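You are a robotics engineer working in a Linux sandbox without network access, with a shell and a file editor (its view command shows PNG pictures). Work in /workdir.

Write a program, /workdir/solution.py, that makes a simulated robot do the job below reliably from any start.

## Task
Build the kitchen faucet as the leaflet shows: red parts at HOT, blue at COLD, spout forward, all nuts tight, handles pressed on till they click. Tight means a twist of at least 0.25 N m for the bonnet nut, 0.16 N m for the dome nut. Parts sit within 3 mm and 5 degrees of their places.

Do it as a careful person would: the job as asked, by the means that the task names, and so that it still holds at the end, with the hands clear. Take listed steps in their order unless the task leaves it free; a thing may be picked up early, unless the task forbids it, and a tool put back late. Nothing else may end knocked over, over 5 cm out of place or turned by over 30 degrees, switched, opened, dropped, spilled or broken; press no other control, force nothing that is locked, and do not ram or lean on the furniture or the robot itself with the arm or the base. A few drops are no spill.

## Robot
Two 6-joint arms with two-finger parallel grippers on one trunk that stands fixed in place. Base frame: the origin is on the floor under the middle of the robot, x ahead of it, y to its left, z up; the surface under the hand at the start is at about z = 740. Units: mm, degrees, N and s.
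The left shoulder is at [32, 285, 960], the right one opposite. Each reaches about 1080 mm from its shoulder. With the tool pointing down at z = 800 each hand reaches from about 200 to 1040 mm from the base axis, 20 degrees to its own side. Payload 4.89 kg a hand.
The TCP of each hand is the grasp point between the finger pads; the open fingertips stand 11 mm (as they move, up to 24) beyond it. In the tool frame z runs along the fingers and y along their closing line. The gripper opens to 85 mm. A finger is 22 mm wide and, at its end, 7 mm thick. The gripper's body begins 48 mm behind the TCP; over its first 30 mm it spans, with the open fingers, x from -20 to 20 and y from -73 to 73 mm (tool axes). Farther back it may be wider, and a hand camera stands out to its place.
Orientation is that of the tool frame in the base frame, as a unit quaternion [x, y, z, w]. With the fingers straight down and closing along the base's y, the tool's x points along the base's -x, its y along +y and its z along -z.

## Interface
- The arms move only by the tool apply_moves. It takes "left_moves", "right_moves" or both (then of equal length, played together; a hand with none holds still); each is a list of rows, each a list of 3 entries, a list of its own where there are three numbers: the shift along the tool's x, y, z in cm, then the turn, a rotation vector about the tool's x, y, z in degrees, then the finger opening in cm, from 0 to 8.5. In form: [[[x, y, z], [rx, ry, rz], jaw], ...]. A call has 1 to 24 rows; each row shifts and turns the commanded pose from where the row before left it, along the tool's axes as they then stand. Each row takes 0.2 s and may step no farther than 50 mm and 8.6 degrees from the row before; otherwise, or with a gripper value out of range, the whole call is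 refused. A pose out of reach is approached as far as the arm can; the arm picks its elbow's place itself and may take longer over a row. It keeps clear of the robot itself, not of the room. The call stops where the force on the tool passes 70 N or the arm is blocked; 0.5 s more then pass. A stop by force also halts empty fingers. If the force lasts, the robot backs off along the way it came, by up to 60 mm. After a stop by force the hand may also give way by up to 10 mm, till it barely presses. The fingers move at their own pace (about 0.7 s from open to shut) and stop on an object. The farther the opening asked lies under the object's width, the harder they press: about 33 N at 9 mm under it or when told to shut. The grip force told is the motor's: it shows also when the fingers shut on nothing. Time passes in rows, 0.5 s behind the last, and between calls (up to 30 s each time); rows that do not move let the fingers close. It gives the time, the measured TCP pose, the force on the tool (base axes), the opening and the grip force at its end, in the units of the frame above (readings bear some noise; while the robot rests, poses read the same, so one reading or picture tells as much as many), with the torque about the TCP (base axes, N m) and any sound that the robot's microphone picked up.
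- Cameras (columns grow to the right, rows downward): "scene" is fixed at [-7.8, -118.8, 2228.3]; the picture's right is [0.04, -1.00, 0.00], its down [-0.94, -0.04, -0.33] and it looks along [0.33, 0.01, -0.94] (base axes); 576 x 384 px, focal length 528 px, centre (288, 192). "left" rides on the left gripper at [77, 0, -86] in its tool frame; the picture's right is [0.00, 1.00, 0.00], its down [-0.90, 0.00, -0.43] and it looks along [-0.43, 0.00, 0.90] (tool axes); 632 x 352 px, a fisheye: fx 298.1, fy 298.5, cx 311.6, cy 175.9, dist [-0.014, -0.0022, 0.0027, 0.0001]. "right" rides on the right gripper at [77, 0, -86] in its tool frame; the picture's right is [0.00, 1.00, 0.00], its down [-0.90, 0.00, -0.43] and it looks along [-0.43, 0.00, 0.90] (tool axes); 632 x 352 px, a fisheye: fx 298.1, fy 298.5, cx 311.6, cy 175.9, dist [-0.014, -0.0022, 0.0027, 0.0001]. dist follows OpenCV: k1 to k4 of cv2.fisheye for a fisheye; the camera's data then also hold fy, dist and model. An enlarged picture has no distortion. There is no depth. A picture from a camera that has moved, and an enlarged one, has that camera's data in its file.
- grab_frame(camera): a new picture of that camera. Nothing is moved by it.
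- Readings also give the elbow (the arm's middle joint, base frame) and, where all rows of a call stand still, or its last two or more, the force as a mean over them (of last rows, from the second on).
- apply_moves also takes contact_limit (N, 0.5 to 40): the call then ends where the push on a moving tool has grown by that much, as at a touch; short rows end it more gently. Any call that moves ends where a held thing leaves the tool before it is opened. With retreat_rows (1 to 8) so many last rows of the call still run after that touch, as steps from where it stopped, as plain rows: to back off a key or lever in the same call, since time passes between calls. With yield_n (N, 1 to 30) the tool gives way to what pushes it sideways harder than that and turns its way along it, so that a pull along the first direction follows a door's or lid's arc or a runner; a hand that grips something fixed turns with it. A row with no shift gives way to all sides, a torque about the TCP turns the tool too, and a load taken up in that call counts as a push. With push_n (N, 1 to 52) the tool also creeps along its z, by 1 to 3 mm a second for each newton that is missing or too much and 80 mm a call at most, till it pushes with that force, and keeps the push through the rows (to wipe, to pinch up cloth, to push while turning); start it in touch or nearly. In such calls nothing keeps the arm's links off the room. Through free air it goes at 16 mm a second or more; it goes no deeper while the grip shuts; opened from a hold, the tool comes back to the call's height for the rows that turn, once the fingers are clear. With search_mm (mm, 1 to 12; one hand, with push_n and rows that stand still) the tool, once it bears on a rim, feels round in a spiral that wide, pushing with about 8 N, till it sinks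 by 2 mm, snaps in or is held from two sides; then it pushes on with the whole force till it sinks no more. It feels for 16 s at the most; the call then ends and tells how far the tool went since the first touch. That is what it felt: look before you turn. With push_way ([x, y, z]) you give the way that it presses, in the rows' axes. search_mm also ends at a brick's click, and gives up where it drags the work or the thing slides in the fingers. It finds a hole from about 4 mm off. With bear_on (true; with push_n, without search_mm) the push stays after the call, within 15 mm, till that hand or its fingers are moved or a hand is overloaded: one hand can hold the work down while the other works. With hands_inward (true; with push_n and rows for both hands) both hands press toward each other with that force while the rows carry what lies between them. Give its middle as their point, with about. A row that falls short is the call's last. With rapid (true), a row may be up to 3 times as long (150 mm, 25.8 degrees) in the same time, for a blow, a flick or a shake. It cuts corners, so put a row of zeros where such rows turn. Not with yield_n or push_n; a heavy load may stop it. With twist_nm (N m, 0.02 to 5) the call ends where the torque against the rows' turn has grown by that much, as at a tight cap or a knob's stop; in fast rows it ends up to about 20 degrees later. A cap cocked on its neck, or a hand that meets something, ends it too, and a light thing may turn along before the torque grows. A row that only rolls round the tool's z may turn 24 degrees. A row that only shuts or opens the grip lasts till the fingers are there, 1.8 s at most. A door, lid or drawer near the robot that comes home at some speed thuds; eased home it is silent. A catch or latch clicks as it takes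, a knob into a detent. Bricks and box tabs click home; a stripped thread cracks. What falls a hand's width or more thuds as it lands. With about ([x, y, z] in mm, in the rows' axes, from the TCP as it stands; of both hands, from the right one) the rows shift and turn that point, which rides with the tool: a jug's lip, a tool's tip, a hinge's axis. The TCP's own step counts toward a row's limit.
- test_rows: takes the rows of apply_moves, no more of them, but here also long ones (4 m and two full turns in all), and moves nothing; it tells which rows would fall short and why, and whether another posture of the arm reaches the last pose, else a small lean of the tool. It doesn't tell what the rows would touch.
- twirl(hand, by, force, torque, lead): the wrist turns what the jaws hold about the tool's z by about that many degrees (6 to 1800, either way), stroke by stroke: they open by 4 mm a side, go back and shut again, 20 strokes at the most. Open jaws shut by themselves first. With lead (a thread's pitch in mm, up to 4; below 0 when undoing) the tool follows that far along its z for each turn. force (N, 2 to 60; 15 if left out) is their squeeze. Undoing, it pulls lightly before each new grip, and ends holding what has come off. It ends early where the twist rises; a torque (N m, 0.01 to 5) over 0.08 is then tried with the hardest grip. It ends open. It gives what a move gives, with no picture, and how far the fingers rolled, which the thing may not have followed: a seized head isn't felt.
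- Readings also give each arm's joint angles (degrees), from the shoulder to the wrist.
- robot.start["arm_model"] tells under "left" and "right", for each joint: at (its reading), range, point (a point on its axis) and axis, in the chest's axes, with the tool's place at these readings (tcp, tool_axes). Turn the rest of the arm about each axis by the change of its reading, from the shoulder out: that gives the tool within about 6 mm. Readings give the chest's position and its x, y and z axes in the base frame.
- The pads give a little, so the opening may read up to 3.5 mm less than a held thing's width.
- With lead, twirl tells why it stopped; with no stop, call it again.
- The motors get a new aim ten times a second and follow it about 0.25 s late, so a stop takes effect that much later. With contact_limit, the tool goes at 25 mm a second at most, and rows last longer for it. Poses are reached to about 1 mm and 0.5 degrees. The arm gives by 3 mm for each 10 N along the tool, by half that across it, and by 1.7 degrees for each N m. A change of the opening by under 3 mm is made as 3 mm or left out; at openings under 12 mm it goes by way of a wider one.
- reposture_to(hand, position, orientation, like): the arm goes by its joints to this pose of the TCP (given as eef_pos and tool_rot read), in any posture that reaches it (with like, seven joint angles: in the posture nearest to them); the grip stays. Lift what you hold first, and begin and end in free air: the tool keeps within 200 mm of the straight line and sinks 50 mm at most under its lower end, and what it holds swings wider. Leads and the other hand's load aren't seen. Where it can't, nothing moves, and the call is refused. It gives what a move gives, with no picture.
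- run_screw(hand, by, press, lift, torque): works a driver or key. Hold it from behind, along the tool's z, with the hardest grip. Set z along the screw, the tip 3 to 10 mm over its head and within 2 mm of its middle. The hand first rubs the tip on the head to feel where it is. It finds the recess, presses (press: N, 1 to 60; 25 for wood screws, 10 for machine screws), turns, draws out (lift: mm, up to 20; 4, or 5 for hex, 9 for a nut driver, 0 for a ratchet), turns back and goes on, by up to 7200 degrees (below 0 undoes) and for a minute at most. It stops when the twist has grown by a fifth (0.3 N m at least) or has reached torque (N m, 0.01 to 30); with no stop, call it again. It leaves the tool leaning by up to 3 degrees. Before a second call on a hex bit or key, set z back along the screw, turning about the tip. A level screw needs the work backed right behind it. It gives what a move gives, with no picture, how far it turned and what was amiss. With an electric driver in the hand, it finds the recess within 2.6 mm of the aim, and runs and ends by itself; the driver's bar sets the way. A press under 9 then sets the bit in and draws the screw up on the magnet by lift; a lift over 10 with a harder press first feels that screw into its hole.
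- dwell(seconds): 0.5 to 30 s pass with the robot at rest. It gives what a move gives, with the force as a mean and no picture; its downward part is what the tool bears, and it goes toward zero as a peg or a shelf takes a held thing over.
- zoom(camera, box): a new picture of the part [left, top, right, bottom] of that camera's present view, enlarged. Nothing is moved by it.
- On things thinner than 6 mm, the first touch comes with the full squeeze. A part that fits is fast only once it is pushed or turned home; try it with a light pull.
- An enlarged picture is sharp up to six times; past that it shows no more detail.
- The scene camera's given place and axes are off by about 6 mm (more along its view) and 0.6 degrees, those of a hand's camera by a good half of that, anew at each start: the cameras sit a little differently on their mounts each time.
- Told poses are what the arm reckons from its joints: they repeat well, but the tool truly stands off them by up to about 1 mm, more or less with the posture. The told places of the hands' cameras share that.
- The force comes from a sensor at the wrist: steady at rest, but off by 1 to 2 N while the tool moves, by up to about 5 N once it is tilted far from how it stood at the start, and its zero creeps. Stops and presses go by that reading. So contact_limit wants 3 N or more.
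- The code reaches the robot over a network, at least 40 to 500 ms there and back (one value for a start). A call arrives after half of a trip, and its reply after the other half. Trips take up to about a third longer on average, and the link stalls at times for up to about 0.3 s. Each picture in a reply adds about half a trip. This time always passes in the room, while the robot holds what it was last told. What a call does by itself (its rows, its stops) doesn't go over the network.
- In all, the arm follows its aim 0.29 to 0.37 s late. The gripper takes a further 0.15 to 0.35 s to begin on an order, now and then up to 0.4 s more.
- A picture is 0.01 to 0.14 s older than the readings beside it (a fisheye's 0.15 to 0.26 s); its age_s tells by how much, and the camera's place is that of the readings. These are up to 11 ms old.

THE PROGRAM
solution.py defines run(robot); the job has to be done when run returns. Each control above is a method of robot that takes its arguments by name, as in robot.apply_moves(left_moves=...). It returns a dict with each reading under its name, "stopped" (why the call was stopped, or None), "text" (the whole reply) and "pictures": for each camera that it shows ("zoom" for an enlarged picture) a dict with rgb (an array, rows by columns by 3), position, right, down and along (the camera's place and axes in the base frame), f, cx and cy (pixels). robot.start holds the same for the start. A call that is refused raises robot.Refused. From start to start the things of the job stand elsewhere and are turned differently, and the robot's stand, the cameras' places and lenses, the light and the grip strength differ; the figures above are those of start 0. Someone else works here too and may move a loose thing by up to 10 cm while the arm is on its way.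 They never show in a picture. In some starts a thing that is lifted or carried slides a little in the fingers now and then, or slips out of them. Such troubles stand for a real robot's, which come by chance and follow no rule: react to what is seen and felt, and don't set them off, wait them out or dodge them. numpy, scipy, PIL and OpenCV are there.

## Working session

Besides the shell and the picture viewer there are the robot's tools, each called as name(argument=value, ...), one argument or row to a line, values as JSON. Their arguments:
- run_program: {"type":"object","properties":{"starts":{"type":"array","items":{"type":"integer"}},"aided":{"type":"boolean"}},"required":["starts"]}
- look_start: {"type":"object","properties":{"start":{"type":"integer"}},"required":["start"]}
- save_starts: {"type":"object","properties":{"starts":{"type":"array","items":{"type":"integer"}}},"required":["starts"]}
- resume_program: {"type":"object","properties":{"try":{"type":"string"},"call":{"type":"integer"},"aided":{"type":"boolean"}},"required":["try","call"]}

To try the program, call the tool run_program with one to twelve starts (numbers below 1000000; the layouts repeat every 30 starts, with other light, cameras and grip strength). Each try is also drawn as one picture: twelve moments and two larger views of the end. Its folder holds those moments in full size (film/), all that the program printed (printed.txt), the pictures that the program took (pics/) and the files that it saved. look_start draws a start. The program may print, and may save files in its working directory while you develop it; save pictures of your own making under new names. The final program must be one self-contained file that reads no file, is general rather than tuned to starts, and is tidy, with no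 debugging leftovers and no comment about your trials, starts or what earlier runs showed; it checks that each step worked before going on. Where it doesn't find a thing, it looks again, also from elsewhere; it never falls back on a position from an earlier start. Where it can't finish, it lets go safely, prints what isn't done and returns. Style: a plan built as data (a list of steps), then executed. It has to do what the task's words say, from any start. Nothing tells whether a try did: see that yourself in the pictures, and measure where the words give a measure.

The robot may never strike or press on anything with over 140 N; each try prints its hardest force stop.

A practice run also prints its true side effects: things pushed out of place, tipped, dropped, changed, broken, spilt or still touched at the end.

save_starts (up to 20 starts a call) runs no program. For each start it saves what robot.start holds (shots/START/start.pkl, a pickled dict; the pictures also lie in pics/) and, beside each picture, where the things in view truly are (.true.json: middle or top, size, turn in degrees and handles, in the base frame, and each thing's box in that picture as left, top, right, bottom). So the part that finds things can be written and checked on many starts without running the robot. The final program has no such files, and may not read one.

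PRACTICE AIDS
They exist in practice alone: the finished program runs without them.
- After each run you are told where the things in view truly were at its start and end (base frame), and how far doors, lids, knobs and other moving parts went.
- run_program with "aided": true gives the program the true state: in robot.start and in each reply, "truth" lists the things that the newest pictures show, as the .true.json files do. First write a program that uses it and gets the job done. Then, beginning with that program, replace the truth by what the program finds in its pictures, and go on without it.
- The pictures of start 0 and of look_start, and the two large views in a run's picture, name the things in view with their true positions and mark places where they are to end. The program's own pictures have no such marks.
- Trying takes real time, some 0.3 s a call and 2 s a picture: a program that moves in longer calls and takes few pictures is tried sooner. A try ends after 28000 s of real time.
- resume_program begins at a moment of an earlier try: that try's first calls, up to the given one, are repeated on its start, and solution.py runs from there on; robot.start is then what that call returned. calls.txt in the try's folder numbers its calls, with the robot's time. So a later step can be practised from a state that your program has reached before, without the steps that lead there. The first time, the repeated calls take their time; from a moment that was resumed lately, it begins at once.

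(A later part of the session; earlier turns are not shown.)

```bash
cd /workdir; cat dev/src/28_chart.py dev/src/30_calib.py dev/src/35_room.py | tail -c +29901; cat dev/src/40_motion.py dev/src/45_grips.py
```

```text
# ---------------------------------------------------------------- moving about

PARKING = np.array([380.0, 520.0, 1080.0])
FLIGHT_LEVEL = TABLE + 120.0
CARRY_LEVEL = TABLE + 52.0


@functools.cache
def gripper_points(*openings):
    """Points all through the gripper at these openings, its camera and its flange, in the tool's axes."""
    boxes = [box for opening in openings for box in finger_boxes(opening)[:-1]]
    boxes += [finger_boxes(85.0)[-1], ([55, -28, -125], [100, 28, -72]), ([-42, -42, -200], [42, 42, -110])]
    points = []
    for low, high in boxes:
        step = 3.5 if high[2] > 0 else 12.0
        ticks = [np.linspace(a, b, int((b - a) / step) + 2) for a, b in zip(low, high)]
        points.append(np.stack(np.meshgrid(*ticks), -1).reshape(-1, 3))
    return np.vstack(points)


def arm_points(hand, pose, openings):
    """Points of the gripper and of the forearm's underside, with the tool at a pose."""
    plane = turn(UP * hand.wrist(pose.place, pose.axes)[2])
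    forearm = level_grid(plane @ [-150, 60 * hand.side, 0], 200, 110, 20.0, -58.0, heading(plane[:, 0]))
    return np.vstack([pose.apply(gripper_points(*openings)), pose.apply(-242 * UP) + forearm.reshape(-1, 3)])


@dataclass
class Option:
    """A pose for a tool, the fingers' openings there, and the last straight stretch that leads to it."""
    cost: float
    hand: Hand
    pose: Pose
    openings: tuple
    runup: np.ndarray = field(default_factory=lambda: np.zeros(3))

    @property
    def start(self):
        return Pose(self.pose.place - self.runup, self.pose.axes)

    def like(self, other, angle):
        return (np.linalg.norm(self.pose.place - other.pose.place) < 15
                and np.linalg.norm(turn_of(self.pose.axes.T @ other.pose.axes)) < angle)


def cheapest(options, *extras):
    """Options in the order of their whole cost; the extra costs are worked out only where they matter."""
    heap = sorted((option.cost, k, 0) for k, option in enumerate(options))
    while heap:
        cost, k, stage = heapq.heappop(heap)
        if stage == len(extras):
            yield options[k]
        elif (extra := extras[stage](options[k])) < 40:
            heapq.heappush(heap, (cost + extra, k, stage + 1))


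class Pilot:
    """Takes the hands about, clear of each other and of all that the room holds.

    tried: grips that were tried before; where a thing still lies there, other ones are preferred.
    """

    def __init__(self, room, hands):
        self.room, self.hands, self.tried = room, hands, []

    def approach(self, options, aside=None):
        """Goes to the start of the best option that is clear and within reach, and gives that option or None."""
        terrain = self.room.terrain(aside)
        layers = [(terrain.widened(margin), weight, clear) for margin, weight, clear in
                  ((1, 500.0, 1.0), (4, 7.0, -1.5), (9, 2.0, -1.5))]

        def effort(option):
            hand, goal = option.hand, option.pose
            spin = abs(hand.twist(goal.place, goal.axes) - hand.twist(hand.place, hand.axes))
            return (max(hand.strain(pose.place, pose.axes) for pose in (option.start, goal)) + spin / 150
                    + gap(goal.place, hand.place) / 500 + gap(goal.place, hand.base) / 500
                    + 4 * sum(option.like(other, 32) for other in self.tried))

        def risk(option):
            points = arm_points(option.hand, option.pose, option.openings)
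            points = np.vstack([points - share * option.runup for share in (0.0, 0.3, 1.0)])
            return sum(weight * ramp(np.max(layer.under(points) - points[:, 2]), clear, clear + 4)
                       for layer, weight, clear in layers)

        refused = {hand: [] for hand in self.hands}
        for option in cheapest(options, effort, risk):
            hand = option.hand
            if len(refused[hand]) >= 16 or any(option.like(other, 12) for other in refused[hand]):
                continue
            self.make_way(hand)
            route = self.route(hand, option.start, option.openings[0])
            if hand.reaches(route + [option.pose]):
                if not hand.load:
                    hand.jaw = option.openings[0]
                hand.follow(route)
                return option
            refused[hand].append(option)
        return None

    def make_way(self, hand):
        for other in self.hands:
            if other is not hand:
                self.park(other)

    def park(self, hand):
        goal = Pose(PARKING * [1, hand.side, 1], tool())
        if np.linalg.norm(hand.place - goal.place) > 10:
            hand.follow(self.route(hand, goal, hand.jaw))

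    def route(self, hand, goal, opening):
        """Poses that lead up, across at a safe height and down to a goal; round the leaflet if that is shorter."""
        terrain = self.room.terrain().widened(16)
        routes = [self.crossing(hand, [], goal, opening, terrain)]
        top = max(pose.place[2] for pose in routes[0])
        if "leaflet" in self.room.furniture and top > max(hand.place[2], goal.place[2], TABLE + 220) + 1:
            left, right, front = self.room.furniture["leaflet"].apply([[-110, 330, 0], [-110, -330, 0], [-250, 0, 0]])
            routes += [self.crossing(hand, vias, goal, opening, terrain)
                       for vias in ([left], [right], [front], [left, right], [right, left])]
        route = min(routes, key=lambda poses: np.abs(np.diff([pose.place for pose in poses], axis=0) * [1, 1, 3]).sum())
        rise = [Pose(place, hand.axes) for place in subdivided(np.array([hand.place, route[1].place]), 18.0)]
        sink = [Pose(place, goal.axes) for place in subdivided(np.array([route[-2].place, goal.place]), 18.0)]
        return (rise[1:] + rise[-1:] if len(rise) > 2 else []) + route[2:-1] + (sink if len(sink) > 2 else [goal])

    @staticmethod
    def crossing(hand, vias, goal, opening, terrain):
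        """The hand's pose, poses along a line through the vias that keep over the terrain, and the goal."""
        start = hand.pose
        line = np.array([start.place, *vias, goal.place])
        lengths = np.concatenate([[0], np.cumsum(gap(line[1:], line[:-1]) + 1e-3)])
        spin = abs(hand.twist(goal.place, goal.axes) - hand.twist(start.place, start.axes))
        shares = np.linspace(0, 1, int(max(lengths[-1] / 30, (spin + angle_between(start.axis, goal.axis)) / 7)) + 2)
        places = np.stack([np.interp(shares * lengths[-1], lengths, line[:, k]) for k in range(3)], -1)
        places[:, 2] = np.interp(shares, [0, 1], line[[0, -1], 2])
        least = np.minimum(np.interp(shares, [0, 1], gap(line[[0, -1]], hand.base)), 320)
        outward = (places - hand.base) * [1, 1, 0]
        places += unit(outward) * np.maximum(least - gap(places, hand.base), 0)[:, None]
        poses = [Pose(*pair) for pair in zip(places, hand.between(start, goal, places, shares))]
        levels = []
        for pose in poses:
            points = arm_points(hand, pose, (float(round(hand.opening)), opening))
            if hand.load:
                points = np.vstack([points, pose.carrying(hand.held).apply(hand.load.shape.surface(5.0))])
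            rise = np.max(np.maximum(terrain.under(points) + 14, CARRY_LEVEL) - points[:, 2])
            levels.append(max(pose.place[2] + rise, 0.0 if hand.load else FLIGHT_LEVEL))
        levels = np.maximum(places[:, 2], ndimage.grey_dilation(levels, structure=-12.0 * np.maximum(
            np.abs(np.arange(-12, 13)) - 1, 0), mode="nearest"))
        return [start] + [Pose(at(pose.place, level), pose.axes) for pose, level in zip(poses, levels)] + [goal]


# ---------------------------------------------------------------- ways to grip and to lie

SPOUT_STANCE = turn([0.0, -11.0, 0.0]) @ UP


def tube_point(x):
    return np.array([x, 0.0, np.interp(x, SPOUT.tube[:3, 0], SPOUT.tube[:3, 2])])


def gripping_at(point, axes, width, across=0.0, depth=0.0):
    """The tool pose that has a point between the pads, a depth behind the fingertips."""
    return Pose(point - axes @ [across, 0.0, tip_length(width) - depth], axes)


def straight_grip(part):
    """The tool's pose in a part's axes in which it is mounted."""
    if part is SWING_SPOUT:
        return gripping_at(tube_point(60), tool(), part.wall[0], depth=8.0)
    return gripping_at(UP * part.bite, tool(), part.wall[0])


def spout_grips():
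    """Grips on the spout's tube in which the hand's camera sees the hub."""
    for x, roll, spin, lean, depth in itertools.product((32, 60, 70, 85, 100, 115), range(-170, 181, 10), (0, 180),
                                                        (0, -15, 15, -30, 30), (8, 5, 3)):
        axes = turn(unit(tube_point(x + 1) - tube_point(x)) * roll) @ tool(spin, lean)
        grip = gripping_at(tube_point(x), axes, SWING_SPOUT.wall[0], depth=depth)
        sights = grip.local(SPOUT.core.middle) + [[0, 0, 0], [0, 0, 40]] - CAMERA_PLACE
        if angle_between(sights, CAMERA_AXES[:, 2]).max() < 27:
            yield abs(x - 60) / 12 + abs(roll) / 6 + abs(lean) / 10 + (8 - depth) / 3, grip


@functools.cache
def grips(part):
    """Tool poses in a part's axes that hold it well, each with a cost that grows with its slant."""
    if part is SWING_SPOUT:
        return list(spout_grips())
    width, low, high = part.wall
    wall = np.linspace(low, high, 25)[:, None] * UP
    fingers = gripper_points(width + 1.0)
    found = []
    for lean, across, higher in itertools.product(range(-170, 181, 10), (0, -4, 4, -8, 8), (0, 1.5, 3, 5, 8)):
        grip = gripping_at(wall[12], tool(0, lean), width, across, wall[12, 2] - part.bite - higher)
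        x, _, z = grip.local(wall).T
        held = np.mean((np.abs(x) < 10) & (z < tip_length(width)))
        if held * (high - low) > 3.4 and not part.shape.contains(grip.apply(fingers)).any():
            found.append((abs(lean) / 8 + abs(across) / 8 + higher / 4 + 3 * (1 - held), grip))
    least = min(cost for cost, _ in found)
    return [(cost - least, Pose(turn(UP * spin) @ grip.place, turn(UP * spin) @ grip.axes))
            for cost, grip in found for spin in range(0, 360, 15)]


def is_straight(part, grip):
    """Whether a part that is gripped so can be mounted."""
    if part is SWING_SPOUT:
        return grip.axes[0, 0] < 0 and grip.place[0] < 78 and angle_between(grip.axis, -UP) < 17
    return angle_between(grip.axis, -UP) < 11


def lying(shape, axes, spot):
    """The pose in which a shape with these axes rests on a spot."""
    return Pose(spot - at(axes @ shape.middle, (shape.surface(3.0) @ axes[2]).min()), axes)


def judged(part, pose, views):
    """A pose whose match is lessened where the part's paint is not borne out."""
    shares = []
    for paint, circles in part.paint.items():
        points, hits = circle_points(circles, 24), []
        placed = pose.apply(points)
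        for view in views:
            shown = ~part.shape.core.hides(points, pose.local(view.place)) & shown_in(view, placed, part.shape)
            hits.extend(tints(sample(view.rgb, view.project(placed[None])))[paint][0, shown])
        if len(hits) > 8:
            shares.append(np.mean(hits))
    return Pose(pose.place, pose.axes, pose.match * float(ramp(min(shares, default=0.0), 0.3, 0.7)))


def by_hub(pose, views):
    """The spout's pose with the match of its hub, whose edges show better than those of the shiny tube."""
    return Pose(pose.place, pose.axes, refine(SPOUT.core, pose, views, SHIFT, (0.8, 0.5)).match)


def fit_pose(part, pose, views):
    """A part's pose in close views, from one that is roughly right."""
    shape = part.shape
    if part is SWING_SPOUT:
        guesses = [Pose(pose.apply(SPOUT.middle - turn([roll, 0, 0]) @ SPOUT.middle), pose.axes @ turn([roll, 0, 0]))
                   for roll in (0, -15, 15, -30, 30)]
        return by_hub(best_of(seek(shape, guess, views, 10, 8, FREE, (4, 3, 2, 1.2, 0.8, 0.5)) for guess in guesses), views)
    upright = judged(part, seek(shape, Pose(pose.place), views, 8, 4, SHIFT), views)
    free = judged(part, squared(shape, seek(shape, pose, views, 8, 4, FREE), views), views)
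    return free if free.match > upright.match + 0.03 else upright


def squared(shape, pose, views):
    """A turned part's pose, made upright if it nearly is."""
    return refine(shape, Pose(pose.place), views, SHIFT) if pose.tilt < 3 else pose


def search_poses(part, spot, views, ground, reach):
    """The likeliest poses of a turned part that lies or leans in any way within reach of a spot."""
    shape, spot = part.shape, at(spot, ground.under(level_grid(spot, 12, 12, 2.0, TABLE)).max())
    guesses = [judged(part, slides(shape, lying(shape, swing(UP, axis), spot), views, 1, reach, 0, ground)[0], views)
               for axis in directions(130) if axis[2] > -0.1 or not part.reversible]
    for guess in sorted(guesses, key=lambda guess: -guess.match)[:10]:
        pose = seek(shape, guess, views, 4, 6, FREE, (2, 1.5, 1.2, 0.8, 0.5, 0.35))
        if part.reversible and pose.tilt > 90:
            pose = pose.carrying(Pose(UP * shape.height, DOWNWARD, pose.match))
        yield judged(part, squared(shape, pose, views), views)


def fit_fixture(fixture, views):
    return seek(fixture.shape, fixture.pose, views, 8, windows=(0.8, 0.5, 0.35))


def fit_swing(pose, views):
    """The pose of the spout on its post, however it is swung."""
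    guess = best_of(slides(SPOUT, Pose(pose.place, turn(UP * yaw) @ pose.axes), views, 1, 1.6)[0]
                    for yaw in np.arange(-66, 67, 0.75))
    return refine(SPOUT, guess, views, FREE, (2, 1.2, 0.8, 0.5))


def holds_washer(valve, views):
    """Whether a valve's bore is dark, and its rim bright all round."""
    circles = valve.apply(circle_points([(r, VALVE.height) for r in (4, 6, 8, 12.6)], 24).reshape(4, -1, 3))
    reds = [sample(view.rgb, view.project(circles))[..., 0] for view in views]
    return all(np.median(red[:3]) < 0.35 * np.percentile(red[3], 15) for red in reds)
```

```bash
cd /workdir; cat dev/src/50_job.py dev/src/60_plan.py
```

```text
# ---------------------------------------------------------------- the job

STATIONS = np.array([(380, 430), (580, 430), (780, 430), (780, 140), (580, 140), (380, 140)], float)
SHORTFALLS = ((0, 0), (10, 2), (20, 4), (30, 7), (90, 15), (100, 18))
NUDGES = 0.7 * np.array([(0, 0, 0), (0, 0, 0), (1, 0, 0), (-1, 0, 0), (0, 1, 0), (0, -1, 0),
                         (1.4, 1.4, 0), (-1.4, -1.4, 0), (1.4, -1.4, 0), (-1.4, 1.4, 0)])


class Job:
    """The actions that the plan's steps name; each raises Setback unless it has seen that it worked."""

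    def __init__(self, robot):
        self.robot = robot
        self.hands = [Hand(robot, "left"), Hand(robot, "right")]
        self.room = Room()
        self.pilot = Pilot(self.room, self.hands)
        self.surveys, self.overview, self.hints = 0, [], []
        self.able, self.barred = self.hands, set()
        self.retrying = False

    # ---- looking

    def survey(self):
        """Looks over the whole table from above, each time from somewhat elsewhere."""
        shift = 35.0 * np.sin(self.surveys * np.array([2.4, 4.0]))
        self.surveys += 1
        self.overview = []
        for hand in self.hands:
            for station in (STATIONS + shift) * [1, hand.side]:
                if self.pilot.approach([Option(0, hand, Pose(at(station, PARKING[2]), tool()), (85.0,))]):
                    self.overview.append((hand, hand.look(at(station - [20, 0], TABLE), 330)))
        self.read_overview()

    def read_overview(self):
        for hand, view in self.overview:
            view.mount_at(hand.mount)
        chart = Chart([view for _, view in self.overview])
        self.room.read_furniture(chart)
        self.room.read_parts(chart)

    def calibrate(self, index):
        """Finds how a hand's camera sits on its mount, from the letters on the body seen from many sides."""
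        hand, body = self.hands[index], self.room.furniture["body"]
        places = {"HOT": body.apply([-51, 99, 0]), "COLD": body.apply([-51, -99, 0])}
        near, far = ("HOT", "COLD") if hand.side > 0 else ("COLD", "HOT")
        middle, aside = (places[near] + places[far]) / 2, [0, 45 * hand.side, 0]
        sightings = []
        for place, z, yaw, words in ((middle + aside, 1000, -90, places), (middle - aside, 1000, 90, places),
                                     (places[far], 870, 90, [far]), (places[far], 850, 0, [far]),
                                     (places[near], 880, -90, [near]), (places[near], 850, 0, [near]),
                                     (places[near], 880, 90, [near])):
            inward = unit(at(hand.base - place, 0))
            if self.pilot.approach([Option(shift / 10, hand, Pose(at(place + shift * inward, z), tool(yaw * hand.side)),
                                           (85.0,)) for shift in (0, 25, 50)]):
                for word in words:
                    view = hand.look(places[word], 48)
                    pixels = letters(view, word, places[word], heading(body.axes[:, 0]))
                    if pixels is not None:
                        sightings.append((view, word, pixels))
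        hand.mount = solve_mount(sightings)

    def look(self, hand, point, radius):
        view = hand.look(point, radius)
        view.screens = self.room.fixtures_near(point)
        return view

    def close_views(self, point, radius):
        """Two pictures that show a radius round a point, taken well apart."""
        height = max(165.0, 2.6 * radius, FLIGHT_LEVEL - CAMERA_PLACE[2] - point[2])
        views = []
        while len(views) < 2:
            options = []
            for hand, spin, way, lift in itertools.product(self.hands, range(-180, 180, 30), (1, -1), (0, 40, 90)):
                axes = tool(yaw_of(hand.axes) + spin)
                eye = point + axes @ np.array([0.25, 0.25 * way, -1.0]) * (height + lift)
                if all(gap(eye, view.place) > 0.4 * height for view in views):
                    options.append(Option(lift / 30, hand, Pose(eye - axes @ CAMERA_PLACE, axes), (85.0,)))
            views.append(self.look(self.reach(options, "a place to look from").hand, point, radius))
        return views

    def inspect(self, part, guess, reach=12.0):
        """A loose part's pose within reach of a guess, and the pictures that show it."""
        shape = part.shape
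        views = self.close_views(guess.apply(shape.middle), shape.size + reach + 8)
        pose = fit_pose(part, guess, views)
        if part is not SWING_SPOUT:
            pose.match *= self.room.bears(shape, pose)
            if pose.match < 0.85:
                others = search_poses(part, guess.apply(shape.middle), views, self.room.footing(), reach)
                pose = best_of([pose] + [other for other in others
                                         if other.match > pose.match + 0.04 and self.room.bears(shape, other)])
        return pose, views

    def candidates(self, part, near):
        """Things that may be a loose part of a kind, the likeliest first; in between it is looked for anew."""
        def known(kinds):
            return sorted((thing for thing in self.room.loose + self.hints if thing.part in kinds), key=lambda thing: (
                thing.part is not part, thing in self.hints, self.room.clear_of("body", thing.middle, 0),
                gap(thing.middle, near)))

        yield from known([part])[:1]
        self.survey()
        yield from known([part, None])
        for seat in self.room.seats if part is not SWING_SPOUT else ():
            pose, _ = self.inspect(part, self.room.on_seat(seat, DECK), 72.0)
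            if pose.match > 0.4:
                yield Thing(part, pose)
        self.survey()
        yield from known([part, None, *TURNED_PARTS])

    def locate(self, part, near):
        """A loose part of a kind, seen closely."""
        for thing in self.candidates(part, near):
            pose, views = self.inspect(part, thing.pose)
            if pose.sure and not self.room.is_fixture(Thing(part, pose)):
                return self.note(Thing(part, pose), thing), views
        raise Setback(f"no {part.name} is found")

    def note(self, thing, instead=None):
        """Enters a thing that was seen closely, in the place of what was thought to be there."""
        def stays(other):
            same = 12 if other.part not in (None, thing.part) else thing.shape.radius + 6
            return other is not instead and gap(other.middle, thing.pose.apply(thing.shape.skeleton)).min() > same

        self.hints = [hint for hint in self.hints if stays(hint)]
        self.room.loose = [other for other in self.room.loose if stays(other)] + [thing]
        return thing

    def sits(self, fitting, level):
        """Whether a part sits on its seat at a level; one that is seen there in another way is noted as loose."""
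        part, core, goal = fitting.part, fitting.part.shape.core, self.room.on_seat(fitting.seat, level)
        views = self.close_views(goal.apply(core.middle), core.size + 20)
        if part is SEAT_WASHER:
            if holds_washer(fit_fixture(self.room.peak_of(fitting.seat), views), views):
                return True
        else:
            for freedom in (SHIFT, FREE):
                pose = judged(part, seek(core, goal, views, 5, 2, freedom), views)
                if pose.sure and np.all(np.abs(pose.place - goal.place) < [4.5, 4.5, 2.4]) and pose.tilt < 6:
                    return True
        if fitting not in self.room.mounted:
            pose, _ = self.inspect(part, goal, 30.0)
            if pose.match > (0.75 if part in (SLIP_RING, DOME_NUT) else 0.55) and not self.room.is_fixture(Thing(part, pose)):
                self.note(Thing(part, pose))
        return False

    def watch(self, hand):
        """Looks at how the load sits in the fingers, and gives its pose."""
        part, shape, guess = hand.load, hand.load.shape, hand.load_pose
        views = [self.look(hand, guess.apply(shape.core.middle), shape.radius + 20)]
        if part is SWING_SPOUT:
            pose = by_hub(seek(shape, guess, views, 6, 6, FREE, (2, 1.2, 0.8, 0.5, 0.35)), views)
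        else:
            pose = refine(shape, guess, views)
            if pose.match < 0.6 or gap(pose.place, guess.place) > 0.8:
                rise, freedom = (0, LEVEL) if part is SEAT_WASHER else (6, FREE)
                slid = seek(shape, guess, views, 6, rise, freedom, (2, 1.2, 0.8, 0.5, 0.35))
                pose = slid if slid.match > pose.match + 0.08 else pose
        if pose.match < 0.42:
            raise Setback(f"the {part.name} has slid in the fingers")
        hand.held = hand.pose.relative(pose)
        return pose

    # ---- handling

    def reach(self, options, what, aside=None):
        option = self.pilot.approach(options, aside)
        if not option:
            raise Setback(f"no hand gets to {what}")
        return option

    def straddle(self, thing, views, options):
        """Brings a hand's fingers down on a thing after a last look; gives the hand."""
        part, shape = thing.part, thing.shape
        option = self.reach(options, f"the {part.name}", thing)
        hand, grip = option.hand, thing.pose.relative(option.pose)
        self.pilot.tried.append(option)
        view = self.look(hand, thing.pose.apply(shape.core.middle), min(shape.size + 15, 75))
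        last = seek(shape.core, thing.pose, [view], 3)
        if last.match < 0.45 or gap(last.place, thing.pose.place) > 2.5:
            raise Setback(f"the {part.name} is no longer where it was seen")
        thing.pose = refine(shape, thing.pose, views + [view], SHIFT if thing.pose.tilt < 1 else FREE)
        goal = thing.pose.carrying(grip).place
        for _ in range(3):
            hand.feel(goal - hand.aim.place, 6.0)
            if np.linalg.norm(goal - hand.place) < 1:
                break
        if np.linalg.norm(goal - hand.place) > 2:
            raise Setback(f"the fingers are stopped short of the {part.name}")
        return hand

    def grasp(self, part, seat, near):
        """Takes up a loose part, if it can be done in the grip and by a hand that suit its seat."""
        thing, views = self.locate(part, near)
        self.able = [hand for hand in self.hands if (hand, part, seat) not in self.barred and any(
            hand.strain(option.pose.place, option.pose.axes) < 20
            for option in self.seatings(hand, part, straight_grip(part), self.room.on_seat(seat, DECK + 20)))]
        self.able = self.able or self.hands
        width, options = part.wall[0], []
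        for cost, grip in grips(part):
            if thing.pose.axes[2] @ grip.axis < -0.63:
                pose, straight = thing.pose.carrying(grip), is_straight(part, grip)
                options += [Option(cost + (14 - spare) / 4 + (0 if straight and hand in self.able else 8), hand, pose,
                                   (width + spare, width), 40 * pose.axis) for hand in self.hands for spare in (14, 7)]
        hand = self.straddle(thing, views, options)
        hand.set_jaw(0.0 if part is SWING_SPOUT else width - (4.0 if part is SEAT_WASHER else 5.5))
        if not (hand.gripping and -3.5 < hand.opening - width < 2):
            hand.set_jaw(width + 7)
            raise Setback(f"the fingers do not hold the {part.name}")
        self.room.loose.remove(thing)
        view = self.look(hand, thing.pose.apply(part.shape.core.middle), part.shape.radius + 20)
        hand.load, hand.held = part, hand.pose.relative(seek(part.shape.core, thing.pose, [view], 2.5))
        return hand

    @staticmethod
    def seatings(hand, part, grip, goal, rise=0.0):
        """The options for a hand to bring a part that it holds in a grip to a goal on a seat."""
        spins = range(-24, 25, 6) if part is SWING_SPOUT else range(0, 360, 15)
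        return [Option(abs(spin) / 4 if part is SWING_SPOUT else 0, hand,
                       Pose(goal.place, turn(UP * spin) @ goal.axes).carrying(grip), (part.wall[0] + 9,), -UP * rise)
                for spin in spins]

    def let_go(self, hand):
        width, hand.load = hand.load.wall[0], None
        hand.set_jaw(width + 9)
        hand.shift(-45 * hand.pose.axis)

    def set_down(self, hand):
        """Stands the load on a free spot, as upright as the grip allows, for a hand that can mount it."""
        part, shape, grip = hand.load, hand.load.shape, hand.held.inverse
        spots, clearance = self.room.free_spots(hand.place)
        stance = DOWNWARD @ hand.held.axes @ (SPOUT_STANCE if part is SWING_SPOUT else UP)
        stance *= -1 if part.reversible and stance[2] < 0 else 1
        options = []
        for (short, penalty), yaw in itertools.product(SHORTFALLS, range(0, 360, 20)):
            axes = turn(UP * yaw) @ swing(stance, UP, short) @ DOWNWARD
            if angle_between(axes[:, 2], -UP) < 51:
                resting = lying(shape, axes @ hand.held.axes, np.zeros(3))
                room = clearance.under(spots[:, None] + resting.apply(shape.skeleton)).min(1) - shape.radius
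                again = resting.carrying(straight_grip(part)) if part is SWING_SPOUT else Pose(30 * UP, DOWNWARD)
                costs = (penalty + 6 * ramp(room, 70, 30) + 99 * (room < 25) + gap(spots, hand.place) / 300
                         + np.min([other.strain(spots + again.place, again.axes) for other in self.able], 0))
                whole = costs + hand.strain(spots + resting.apply(grip.place), axes)
                options += [Option(costs[k], hand, Pose(spots[k] + resting.apply(grip.place), axes),
                                   (part.wall[0] + 9,), -25 * UP) for k in np.argsort(whole)[:20] if costs[k] < 60]
        option = self.reach(options, f"a free spot for the {part.name}")
        hand.feel(option.runup - UP)
        pose = hand.load_pose
        if angle_between(pose.axis, UP) < 40 and part is not SWING_SPOUT:
            pose = Pose(at(pose.apply(shape.middle), TABLE))
        self.note(Thing(part, pose))
        self.let_go(hand)

    def bring(self, fitting, entry):
        """Gives a hand that holds a part upright over its seat; it is set down and gripped anew if need be."""
        part, goal = fitting.part, self.room.on_seat(fitting.seat, fitting.release + 3)
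        for _ in range(4):
            hand = self.grasp(part, fitting.seat, goal.apply([120, 0, 0]))
            if hand in self.able and is_straight(part, hand.held.inverse):
                if self.pilot.approach(self.seatings(hand, part, hand.held.inverse, goal, entry + 25 - goal.place[2])):
                    return hand
                self.barred.add((hand, part, fitting.seat))
            self.set_down(hand)
        raise Setback(f"the {part.name} is not gripped straight")

    def sight_seat(self, hand, fitting):
        """Looks past the load at its seat, and notes just where that is."""
        peak = self.room.peak_of(fitting.seat)
        shifts = [[0, 58, 0], [0, -58, 0]] + [[-37, 0, 0]] * (fitting.part is not SWING_SPOUT)
        self.reach([Option(abs(shift[1]) / 10, hand, Pose(hand.pose.apply(shift), hand.axes), (fitting.part.wall[0],))
                    for shift in shifts], "a view of the seat")
        view = self.look(hand, at(peak.middle, peak.top - 8), 34)
        view.screens.append(Thing(hand.load, hand.load_pose))
        pose = fit_fixture(peak, [view])
        if not pose.sure:
            raise Setback(f"the {fitting.seat} seat is not seen where it was")
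        self.room.seats[fitting.seat] = pose.place

    def align(self, hand, place):
        """Holds the load upright with its foot at a place."""
        for count in range(4):
            pose = self.watch(hand) if count else hand.load_pose
            goal = Pose(place, swing(pose.axis, UP) @ pose.axes).carrying(hand.held.inverse)
            hand.follow([Pose(at(goal.place, max(goal.place[2], hand.place[2] - 12)), goal.axes), goal], 12.0)
            if count and gap(pose.place, place) < 1.0 and pose.tilt < 2:
                return

    def lower(self, hand, level):
        """Lets the load down till its foot is at a level or is stuck; tells whether it got there."""
        while True:
            before = hand.load_pose.place[2]
            hand.feel(UP * (level - before))
            now = self.watch(hand).place[2]
            if now < level + 2.5 or now > before - 1.5:
                return now < level + 2.5

    # ---- the steps

    def mount(self, fitting):
        """Puts a part onto its seat."""
        part = fitting.part
        level = fitting.home if part in (SEAT_WASHER, SLIP_RING) else fitting.release
        if not (self.retrying and self.sits(fitting, level)):
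            entry = self.room.peak_of(fitting.seat).top
            hand = self.bring(fitting, entry)
            self.sight_seat(hand, fitting)
            for nudge in NUDGES:
                self.align(hand, at(self.room.seats[fitting.seat], entry + 3) + nudge)
                if self.lower(hand, fitting.release):
                    break
                entry = min(entry, hand.load_pose.place[2])
                hand.shift(3 * UP)
            else:
                raise Setback(f"the {part.name} does not go onto its seat")
            self.note(Thing(part, hand.load_pose))
            self.let_go(hand)
            if not self.sits(fitting, level):
                raise Setback(f"the {part.name} does not sit right")
        self.room.mounted.append(fitting)
        self.room.loose = [thing for thing in self.room.loose if thing.part is not part
                           or self.room.missing(part) and gap(thing.middle, self.room.seats[fitting.seat]) > 20]

    def work_on(self, fitting, grip, opening):
        """Brings a hand into a grip on a mounted part, turned in any way about its axis."""
        part = fitting.part
        guess = self.room.on_seat(fitting.seat, (fitting.release + fitting.home) / 2)
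        views = self.close_views(guess.apply(part.shape.middle), part.shape.size + 20)
        thing = Thing(part, fit_pose(part, guess, views))
        if not thing.pose.sure:
            raise Setback(f"the {part.name} is not seen on its seat")
        thing.pose = Pose(thing.pose.place, match=thing.pose.match)
        return self.straddle(thing, views, [
            Option(0, hand, Pose(thing.pose.place, turn(UP * spin)).carrying(grip), (opening,), -30 * UP)
            for hand in self.hands for spin in range(0, 360, 15)])

    def tighten(self, fitting, torque):
        """Runs a nut down till the twist has risen to a torque."""
        part = fitting.part
        hand = self.work_on(fitting, straight_grip(part), part.wall[0] + 12)
        for _ in range(3):
            reply = hand.read(self.robot.twirl(hand=hand.name, by=1800, force=20, torque=torque, lead=1.5))
            if tight := "torque asked" in (reply["stopped"] or ""):
                break
        hand.jaw = hand.opening
        hand.shift(45 * UP)
        if not (tight and self.sits(fitting, fitting.home)):
            raise Setback(f"the {part.name} is not tight")

    def press(self, fitting):
        """Presses a handle down with shut fingers till it clicks."""
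        clicks = sum(hand.clicks for hand in self.hands)
        hand = self.work_on(fitting, gripping_at(UP * (HANDLE.height + 1), tool(), 0.0), 0.0)
        hand.feel(-6 * UP)
        for force in (22, 32, 42, 52):
            hand.play(hand.still(6), push_n=force)
            if clicked := sum(each.clicks for each in self.hands) > clicks:
                break
        hand.shift(45 * UP)
        if not ((clicked or self.retrying) and self.sits(fitting, fitting.home)):
            raise Setback(f"the {fitting.part.name} has not clicked")

    def clear_way(self, spout):
        """Moves the parts aside that the spout would cover."""
        for _ in range(4):
            line = self.room.on_seat(spout.seat, spout.home).apply(SPOUT.skeleton)
            covered = [thing for thing in self.room.loose
                       if thing.part in (SLIP_RING, DOME_NUT) and gap(thing.middle, line).min() < 60]
            if not covered:
                return
            self.set_down(self.grasp(covered[0].part, spout.seat, covered[0].middle))

    def aim(self, spout):
        """Swings the spout forward by closing the fingers on it."""
        for tolerance in (1.0, 1.0, 1.2, 1.4, 1.6, 1.8, 2.0, 2.5):
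            goal = self.room.on_seat(spout.seat, spout.home)
            pose = fit_swing(goal, self.close_views(goal.apply(SPOUT.middle), SPOUT.size + 20))
            if pose.match < 0.42:
                raise Setback("the spout is not seen on its post")
            error = heading(goal.local(pose.apply(tube_point(140))))
            if abs(error) < tolerance:
                return
            step = np.clip(error, -12, 12)
            goal.axes = turn(UP * (error - step)) @ goal.axes
            opening = float(round(32 + 4 * abs(step)))
            options = [Option(0, hand, goal.carrying(gripping_at(tube_point(100), tool(spin), 17.0, depth=16.0)),
                              (opening,), -50 * UP) for hand in self.hands for spin in (0, 180)]
            option = self.reach(options, "the spout")
            if option.hand.feel(option.runup, 6.0):
                raise Setback("the fingers are stopped short of the spout")
            option.hand.set_jaw(16.0)
            option.hand.set_jaw(30.0)
            option.hand.shift(55 * UP)
        raise Setback("the spout does not stay forward")

    def free_hands(self):
        """Puts down what the hands hold, or notes where they lost it, and parks them."""
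        for hand in self.hands:
            for _ in range(2):
                with contextlib.suppress(Setback):
                    hand.set_jaw(hand.jaw)
                    if hand.load:
                        self.set_down(hand)
            if hand.load:
                self.hints.append(Thing(hand.load, self.room.standing_at(hand.load_pose.place)))
                if hand.gripping:
                    hand.feel(UP * (TABLE - hand.load_pose.place[2]))
                self.let_go(hand)
            elif hand.place[2] < FLIGHT_LEVEL:
                hand.shift(-45 * hand.pose.axis)
        for hand in sorted(self.hands, key=lambda hand: hand.place[2]):
            self.pilot.park(hand)


# ---------------------------------------------------------------- the plan

BONNET_TORQUE, DOME_TORQUE = 0.38, 0.26
ATTEMPTS = 6

VALVES = ("HOT", "COLD")
WASHERS = [Fitting(SEAT_WASHER, seat, 812.3, 794.0) for seat in VALVES]
CARTRIDGES = [Fitting(part, seat, 800.0, 800.0) for part, seat in zip((HOT_CARTRIDGE, COLD_CARTRIDGE), VALVES)]
BONNETS = [Fitting(BONNET_NUT, seat, 810.0, 804.7) for seat in VALVES]
COVERS = [Fitting(VALVE_COVER, seat, 790.0, 790.0) for seat in VALVES]
HANDLES = [Fitting(part, seat, 833.4, 832.0) for part, seat in zip((HOT_HANDLE, COLD_HANDLE), VALVES)]
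LOWER_RING = Fitting(SLIP_RING, "POST", 791.0, 790.0)
SPOUT_ON_POST = Fitting(SWING_SPOUT, "POST", 794.0, 794.0)
UPPER_RING = Fitting(SLIP_RING, "POST", 825.5, 824.4)
DOME_ON_POST = Fitting(DOME_NUT, "POST", 833.3, 828.5)


def named(fitting):
    return f"the {fitting.part.name} at {fitting.seat}"


def mounting(fitting):
    return f"mount {named(fitting)}", Job.mount, fitting


PLAN = [
    ("look over the table", Job.survey),
    ("calibrate the left camera", Job.calibrate, 0),
    ("calibrate the right camera", Job.calibrate, 1),
    ("chart the table", Job.read_overview),
    *map(mounting, WASHERS + CARTRIDGES),
    *[step for nut in BONNETS for step in (mounting(nut), (f"tighten {named(nut)}", Job.tighten, nut, BONNET_TORQUE))],
    *map(mounting, COVERS),
    *[step for handle in HANDLES for step in (mounting(handle), (f"press {named(handle)}", Job.press, handle))],
    mounting(LOWER_RING),
    ("clear the way for the spout", Job.clear_way, SPOUT_ON_POST),
    *map(mounting, (SPOUT_ON_POST, UPPER_RING, DOME_ON_POST)),
    (f"tighten {named(DOME_ON_POST)}", Job.tighten, DOME_ON_POST, DOME_TORQUE),
    ("aim the spout forward", Job.aim, SPOUT_ON_POST),
    ("try that the dome nut has stayed tight", Job.tighten, DOME_ON_POST, DOME_TORQUE),
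    ("see that the spout has stayed forward", Job.aim, SPOUT_ON_POST),
]


def carry_out(job, title, action, *arguments):
    """Tries a step; after a setback it frees the hands, looks over the table and tries again."""
    for count in range(ATTEMPTS):
        job.retrying = count > 0
        try:
            if job.retrying:
                job.free_hands()
                job.survey()
            action(job, *arguments)
            return True
        except (Setback, job.robot.Refused) as setback:
            print(f"{title}: {setback}")
    return False


def run(robot):
    job = Job(robot)
    left_over = list(itertools.dropwhile(lambda step: carry_out(job, *step), PLAN))
    with contextlib.suppress(Setback, robot.Refused):
        job.free_hands()
    print("Not done: " + "; ".join(step[0] for step in left_over) if left_over else "The faucet is built.")
```

```bash
cd /workdir; grep -v test: runs/024_start64/log.txt | awk '/c(4[6-9][0-9]|5[0-9][0-9]|6[0-9][0-9])\]/' | cut -c1-240 | head -120; cat dev/trace.py | head -150
```

```text
[907s c463]    fit [654.4 328.2 739.8] tilt 0.0 m 0.86 v134,135 
[907s c463]   inspect [654.4 328.2 739.8] tilt 0.0 m 0.86 true [655.0, 329.0, 758.0] tilt 0 
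[911s c466]    last [654.5 328.1 739.8] tilt 0.0 m 0.89 moved 0.1 v136 
[916s c467]   straddle left [654.4 328.2 740. ] tilt 0.0 m 0.87 tool [654.7 328.8 776.8] yaw -60 tilt 0 jaw 63 v136 
[917s c469]   grasp open 49.2 held [ 0.1 -0.3 36.9] m 0.84 slant 0 able ['left', 'right'] 
[929s c475]    fixture [594.  68. 800.] tilt 0.0 m 0.98 moved 2.5 v138 
[929s c475]   seat [594.  68. 800.] yaw 107 v138 
[932s c477]    watch [593.5  67.  847.7] tilt 0.4 m 0.82 held [ 0.9  0.9 36.9] v139 
[935s c479]    watch [594.3  67.6 847.8] tilt 0.3 m 0.82 held [ 1.2  0.6 36.9] v140 
[942s c482]    watch [594.   67.8 790.1] tilt 0.3 m 0.92 held [ 1.   0.5 36.9] v141 
[942s c482]   lower ok [594.   67.8 790.1] 
[951s c490]    sits? [594.   68.2 789.3] tilt 0.0 m 0.91 raw 0.91 v142,143 
[951s c490]   sits True true [595.0, 69.0, 808.0] tilt 0 
[951s c490] == mount the valve cover at COLD
[966s c498]    fit [ 343.  -292.3  739.9] tilt 0.0 m 0.83 v144,145 
[966s c498]   inspect [ 343.  -292.3  739.9] tilt 0.0 m 0.83 true [343.0, -292.0, 758.0] tilt 0 
[974s c501]    last [ 342.9 -292.4  739.9] tilt 0.0 m 0.91 moved 0.1 v146 
[979s c502]   straddle right [ 342.9 -292.3  740. ] tilt 0.0 m 0.86 tool [ 343.7 -292.4  776.1] yaw 15 tilt 0 jaw 63 v146 
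[980s c504]   grasp open 48.8 held [ 0.6 -0.3 36.2] m 0.85 slant 0 able ['left', 'right'] 
[983s c506]    stop: apply_moves stopped in row 5 (right hand): the held thing left the tool; the commanded pose is now the measured one
[983s c506] !! mount the valve cover at COLD: the valve cover slipped out of the right hand
[1044s c550]   chart body[598. -30.]1.14 board[400.  38.]0.87 rest[ 624. -326.]0.70 leaflet[744.  -4.]1.07 | swing_spout[ 677. -386.]0.76 hot_handle[ 354. -158.]1.18 cold_handle[376. 220.]1.19 slip_ring[398.  74.]1.00 slip_ring[402.   4.]1.
[1058s c556]    sits? [ 600.1 -131.   784.2] tilt 0.0 m 0.00 raw 0.29 v160,161 
[1058s c556]    sits? [ 599.8 -130.6  784.7] tilt 1.7 m 0.00 raw 0.30 v160,161 
[1064s c562]    fit [ 598.  -129.7  781.3] tilt 6.9 m 0.25 v162,163 
[1064s c562]   inspect [ 587.7 -140.1  866.5] tilt 118.9 m 0.34 true [595.0, 69.0, 808.0] tilt 0 
[1064s c562]   sits False true [595.0, 69.0, 808.0] tilt 0 
[1079s c568]    fit [ 411.  -350.   743.8] tilt 0.0 m 0.74 v164,165 
[1079s c568]   inspect [ 411.1 -350.   773.5] tilt 179.6 m 0.64 true [411.0, -350.0, 759.0] tilt 177 
[1090s c571]    last [ 411.1 -349.3  773.5] tilt 179.6 m 0.62 moved 0.7 v166 
[1096s c574]   straddle right [ 411.  -349.6  774.1] tilt 179.1 m 0.60 tool [ 415.5 -364.   772.7] yaw -73 tilt 49 jaw 63 v166 
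[1098s c576]   grasp open 48.8 held [10.9  0.2 10.6] m 0.58 slant 129 able ['left', 'right'] 
[1113s c582]   set down [ 406.3 -348.4  765.1] tilt 90.0 m 0.58 tool tilt 39 yaw -60 
[1122s c588]    fit [ 405.6 -346.6  764.8] tilt 89.6 m 0.71 v168,169 
[1122s c588]   inspect [ 405.6 -346.6  764.8] tilt 89.6 m 0.71 true [414.0, -362.0, 765.0] tilt 90 
[1133s c591]    last [ 405.3 -346.4  764.8] tilt 89.6 m 0.84 moved 0.4 v170 
[1139s c593]   straddle right [ 405.5 -346.5  765.3] tilt 89.8 m 0.76 tool [ 423.8 -378.2  773.6] yaw -60 tilt 50 jaw 63 v170 
[1141s c595]   grasp open 49.2 held [17.5  0.2 33.6] m 0.87 slant 40 able ['left', 'right'] 
[1154s c600]   set down [ 424.1 -378.2  740. ] tilt 0.0 m 0.00 tool tilt 40 yaw -40 
[1161s c617] !! mount the valve cover at COLD: the right hand fell short
[1167s c622] !! mount the valve cover at COLD: the right hand fell short
[1173s c627] !! mount the valve cover at COLD: the right hand fell short
[1178s c632] !! Not done: mount the valve cover at COLD; mount the hot handle at HOT; press the hot handle at HOT; mount the cold handle at COLD; press the cold handle at COLD; mount the slip ring at POST; clear the way for the spout; mount


# ---------------------------------------------------------------- development trace
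import os, pickle, resource, time, traceback
np.set_printoptions(precision=1, suppress=True, linewidth=250)
NOW = {"t": 0.0, "calls": 0, "truth": {}, "pics": 0}
SHOTS, RESUME, STOP = [], None, 99


LOG, MOVES = open("log.txt", "w"), open("moves.txt", "w")
_print, SETBACKS = print, []


def say(*words):
    _print(f"[{NOW['t']:.0f}s c{NOW['calls']}]", *words, flush=True, file=LOG)


def print(*words):
    say("!!", *words)
    SETBACKS.append(str(words[0]))


def show(p):
    return f"{p.place} tilt {p.tilt:.1f} m {p.match:.2f}"


def true_near(name, place):
    ts = NOW["truth"].get(name, [])
    if not ts:
        return ""
    t = min(ts, key=lambda t: gap(t["centre"], place))
    return f"true {t['centre']} tilt {t['tilt']}"


class Traced:
    def __init__(self, robot):
        self.robot, self.start, self.Refused = robot, robot.start, robot.Refused

    def __getattr__(self, name):
        def call(**kw):
            NOW["calls"] += 1
            try:
                r = getattr(self.robot, name)(**kw)
            except self.robot.Refused as e:
                say("REFUSED", name, str(e)[:200]); raise
            NOW["t"] = r.get("time_s", NOW["t"]) or NOW["t"]
            for hand in getattr(NOW.get("job"), "hands", []):
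                rows = kw.get(hand.name + "_moves")
                if name == "apply_moves" and rows or name == "twirl" and kw["hand"] == hand.name:
                    sent = hand.aim
                    for row in rows or []:
                        sent = sent.carrying(Pose(10 * np.array(row[0]), turn(row[1])))
                    _print(NOW["calls"], r["time_s"], hand.name, len(rows or []), "aim", sent.place, "off", r[hand.name + "_eef_pos"] - sent.place,
                           "jaw", round(hand.jaw, 1), r[hand.name + "_opening"], "F", r[hand.name + "_wrist_force"], r[hand.name + "_grasp_force"],
                           {k: v for k, v in kw.items() if "moves" not in k} or "", (r["stopped"] or "")[:70], file=MOVES, flush=True)
            if r.get("truth"):
                seen = {}
                for t in r["truth"]:
                    seen.setdefault(t["name"], []).append(t)
                NOW["truth"].update(seen)
            if name == "test_rows" and "fall short" in r["text"]:
                say("   test:", r["text"][:170])
            elif name == "twirl" or r.get("stopped") and "force on the tool changed" not in r["stopped"]:
                say("   stop:", name, str(r["stopped"])[:170], *[l for l in r["text"].split("\n") if l.startswith(("fingers rolled", "strokes"))])
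            for line in r["text"].split("\n"):
                if line.startswith("heard"):
                    say("   ", line)
            return r
        return call


def trace(owner, name, report):
    get = owner.get if isinstance(owner, dict) else lambda k: owner.__dict__[k]
    inner = get(name)
    static = isinstance(inner, staticmethod)
    f = inner.__func__ if static else inner

    def outer(*a, **k):
        t = time.process_time()
        r = f(*a, **k)
        text = report(r, *a, **k)
        if text:
            say(text, f"(cpu {time.process_time() - t:.0f})" if time.process_time() - t > 8 else "")
        return r
    if isinstance(owner, dict):
        owner[name] = outer
    else:
        setattr(owner, name, staticmethod(outer) if static else outer)


def shot(view, hand, point, radius):
    view.tag = len(SHOTS)
    _print(NOW["calls"], "view", view.tag, hand.name, "place", view.tool_place, "aim", hand.aim.place, file=MOVES, flush=True)
    SHOTS.append(dict(call=NOW["calls"], hand=hand.name, mount=hand.mount, opening=view.opening, point=point,
                      held=hand.load and (hand.load.name, hand.held.place, hand.held.axes)))


def tags(views):
    return "v" + ",".join(str(v.tag) for v in views)


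G = globals()
trace(Hand, "look", shot)
trace(G, "solve_mount", lambda r, s: f"  mount {np.round(r * 100)} from {len(s)}")
trace(Room, "read_parts", lambda r, room, c: "  chart " + " ".join(f"{k}{p.place[:2]}{p.match:.2f}" for k, p in room.furniture.items()) + " | " + " ".join(
    f"{t.part.name.replace(' ', '_') if t.part else 'STRAY'}{t.pose.place[:2].round()}{t.pose.match:.2f}" for t in room.loose))
trace(Job, "inspect", lambda r, j, part, g, *a: f"  inspect {show(r[0])} {true_near(part.name, r[0].place)}")
trace(Job, "straddle", lambda r, j, th, v, o: f"  straddle {r.name} {show(th.pose)} tool {r.place} yaw {yaw_of(r.axes):.0f} tilt {angle_between(r.pose.axis, -UP):.0f} jaw {r.jaw:.0f} v{len(SHOTS) - 1}")
trace(Job, "grasp", lambda r, j, *a: f"  grasp open {r.opening} held {r.held.place} m {r.held.match:.2f} slant {angle_between(r.held.axis, -UP):.0f} able {[h.name for h in j.able]}")
trace(Job, "set_down", lambda r, j, h: f"  set down {show(j.room.loose[-1].pose)} tool tilt {angle_between(h.pose.axis, -UP):.0f} yaw {yaw_of(h.axes):.0f}")
trace(Job, "sight_seat", lambda r, j, h, f: f"  seat {j.room.seats[f.seat]} yaw {yaw_of(h.axes):.0f} v{len(SHOTS) - 1}")
trace(Job, "watch", lambda r, j, h: f"   watch {show(r)} held {h.held.place} v{len(SHOTS) - 1}")
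trace(Job, "lower", lambda r, j, h, level: f"  lower {'ok' if r else 'STUCK'} {h.load_pose.place}")
trace(Job, "sits", lambda r, j, f, level: f"  sits {r} {true_near(f.part.name, j.room.seats[f.seat])}")
trace(G, "fit_pose", lambda r, s, p, v: f"   fit {show(r)} {tags(v)}")
trace(G, "fit_swing", lambda r, p, v: f"   swing {show(r)} off {heading(p.local(r.apply(tube_point(140)))):.1f} {tags(v)}")
trace(G, "fit_fixture", lambda r, f, v: f"   fixture {show(r)} moved {gap(r.place, f.pose.place):.1f} {tags(v)}")
import sys
trace(G, "judged", lambda r, part, p, v: sys._getframe(2).f_code.co_name in ("sits",) and f"   {sys._getframe(2).f_code.co_name}? {show(r)} raw {p.match:.2f} {tags(v)}")
trace(G, "seek", lambda r, s, p, v, *a, **k: sys._getframe(2).f_code.co_name == "straddle" and f"   last {show(r)} moved {gap(r.place, p.place):.1f} {tags(v)}")
trace(Pilot, "approach", lambda r, p, o, *a: None if r else f"  NO OPTION of {len(o)}")
_carry_out, _run = carry_out, run


def carry_out(job, title, *rest):
    NOW["job"], NOW["step"] = job, NOW.get("step", -1) + 1
    if RESUME and NOW["step"] < RESUME["step"]:
        if rest[0] is Job.mount:
            job.room.mounted.append(rest[1])
        return True
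    if RESUME and NOW["step"] == RESUME["step"]:
        for hand, mount, jaw in zip(job.hands, RESUME["mounts"], RESUME["jaws"]):
            hand.mount, hand.jaw = mount, jaw
        job.room.furniture = {k: Pose(*p) for k, p in RESUME["furniture"].items()}
        job.room.seats = RESUME["seats"]
        job.room.ground, job.room.inset = Terrain(RESUME["ground"]), Terrain(RESUME["inset"])
        parts = {p.name: p for p in TURNED_PARTS + (SWING_SPOUT,)}
        job.room.loose = [Thing(parts[n], Pose(p, a)) for n, p, a in RESUME["loose"] if n]
    if NOW["step"] >= STOP:
        return False
    say("==", title)
    with open("states.pkl", "ab") as f:
        room = job.room
        pickle.dump(dict(title=title, step=NOW["step"], ground=room.ground.heights.astype(np.float16) if NOW["step"] == 4 else None,
                         inset=room.inset.heights.astype(np.float16) if NOW["step"] == 4 else None, call=NOW["calls"], mounts=[h.mount for h in job.hands], jaws=[h.jaw for h in job.hands],
                         furniture={k: (p.place, p.axes) for k, p in room.furniture.items()}, seats=dict(room.seats),
                         loose=[(t.part and t.part.name, t.pose.place, t.pose.axes) for t in room.loose]), f)
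    return _carry_out(job, title, *rest)
```

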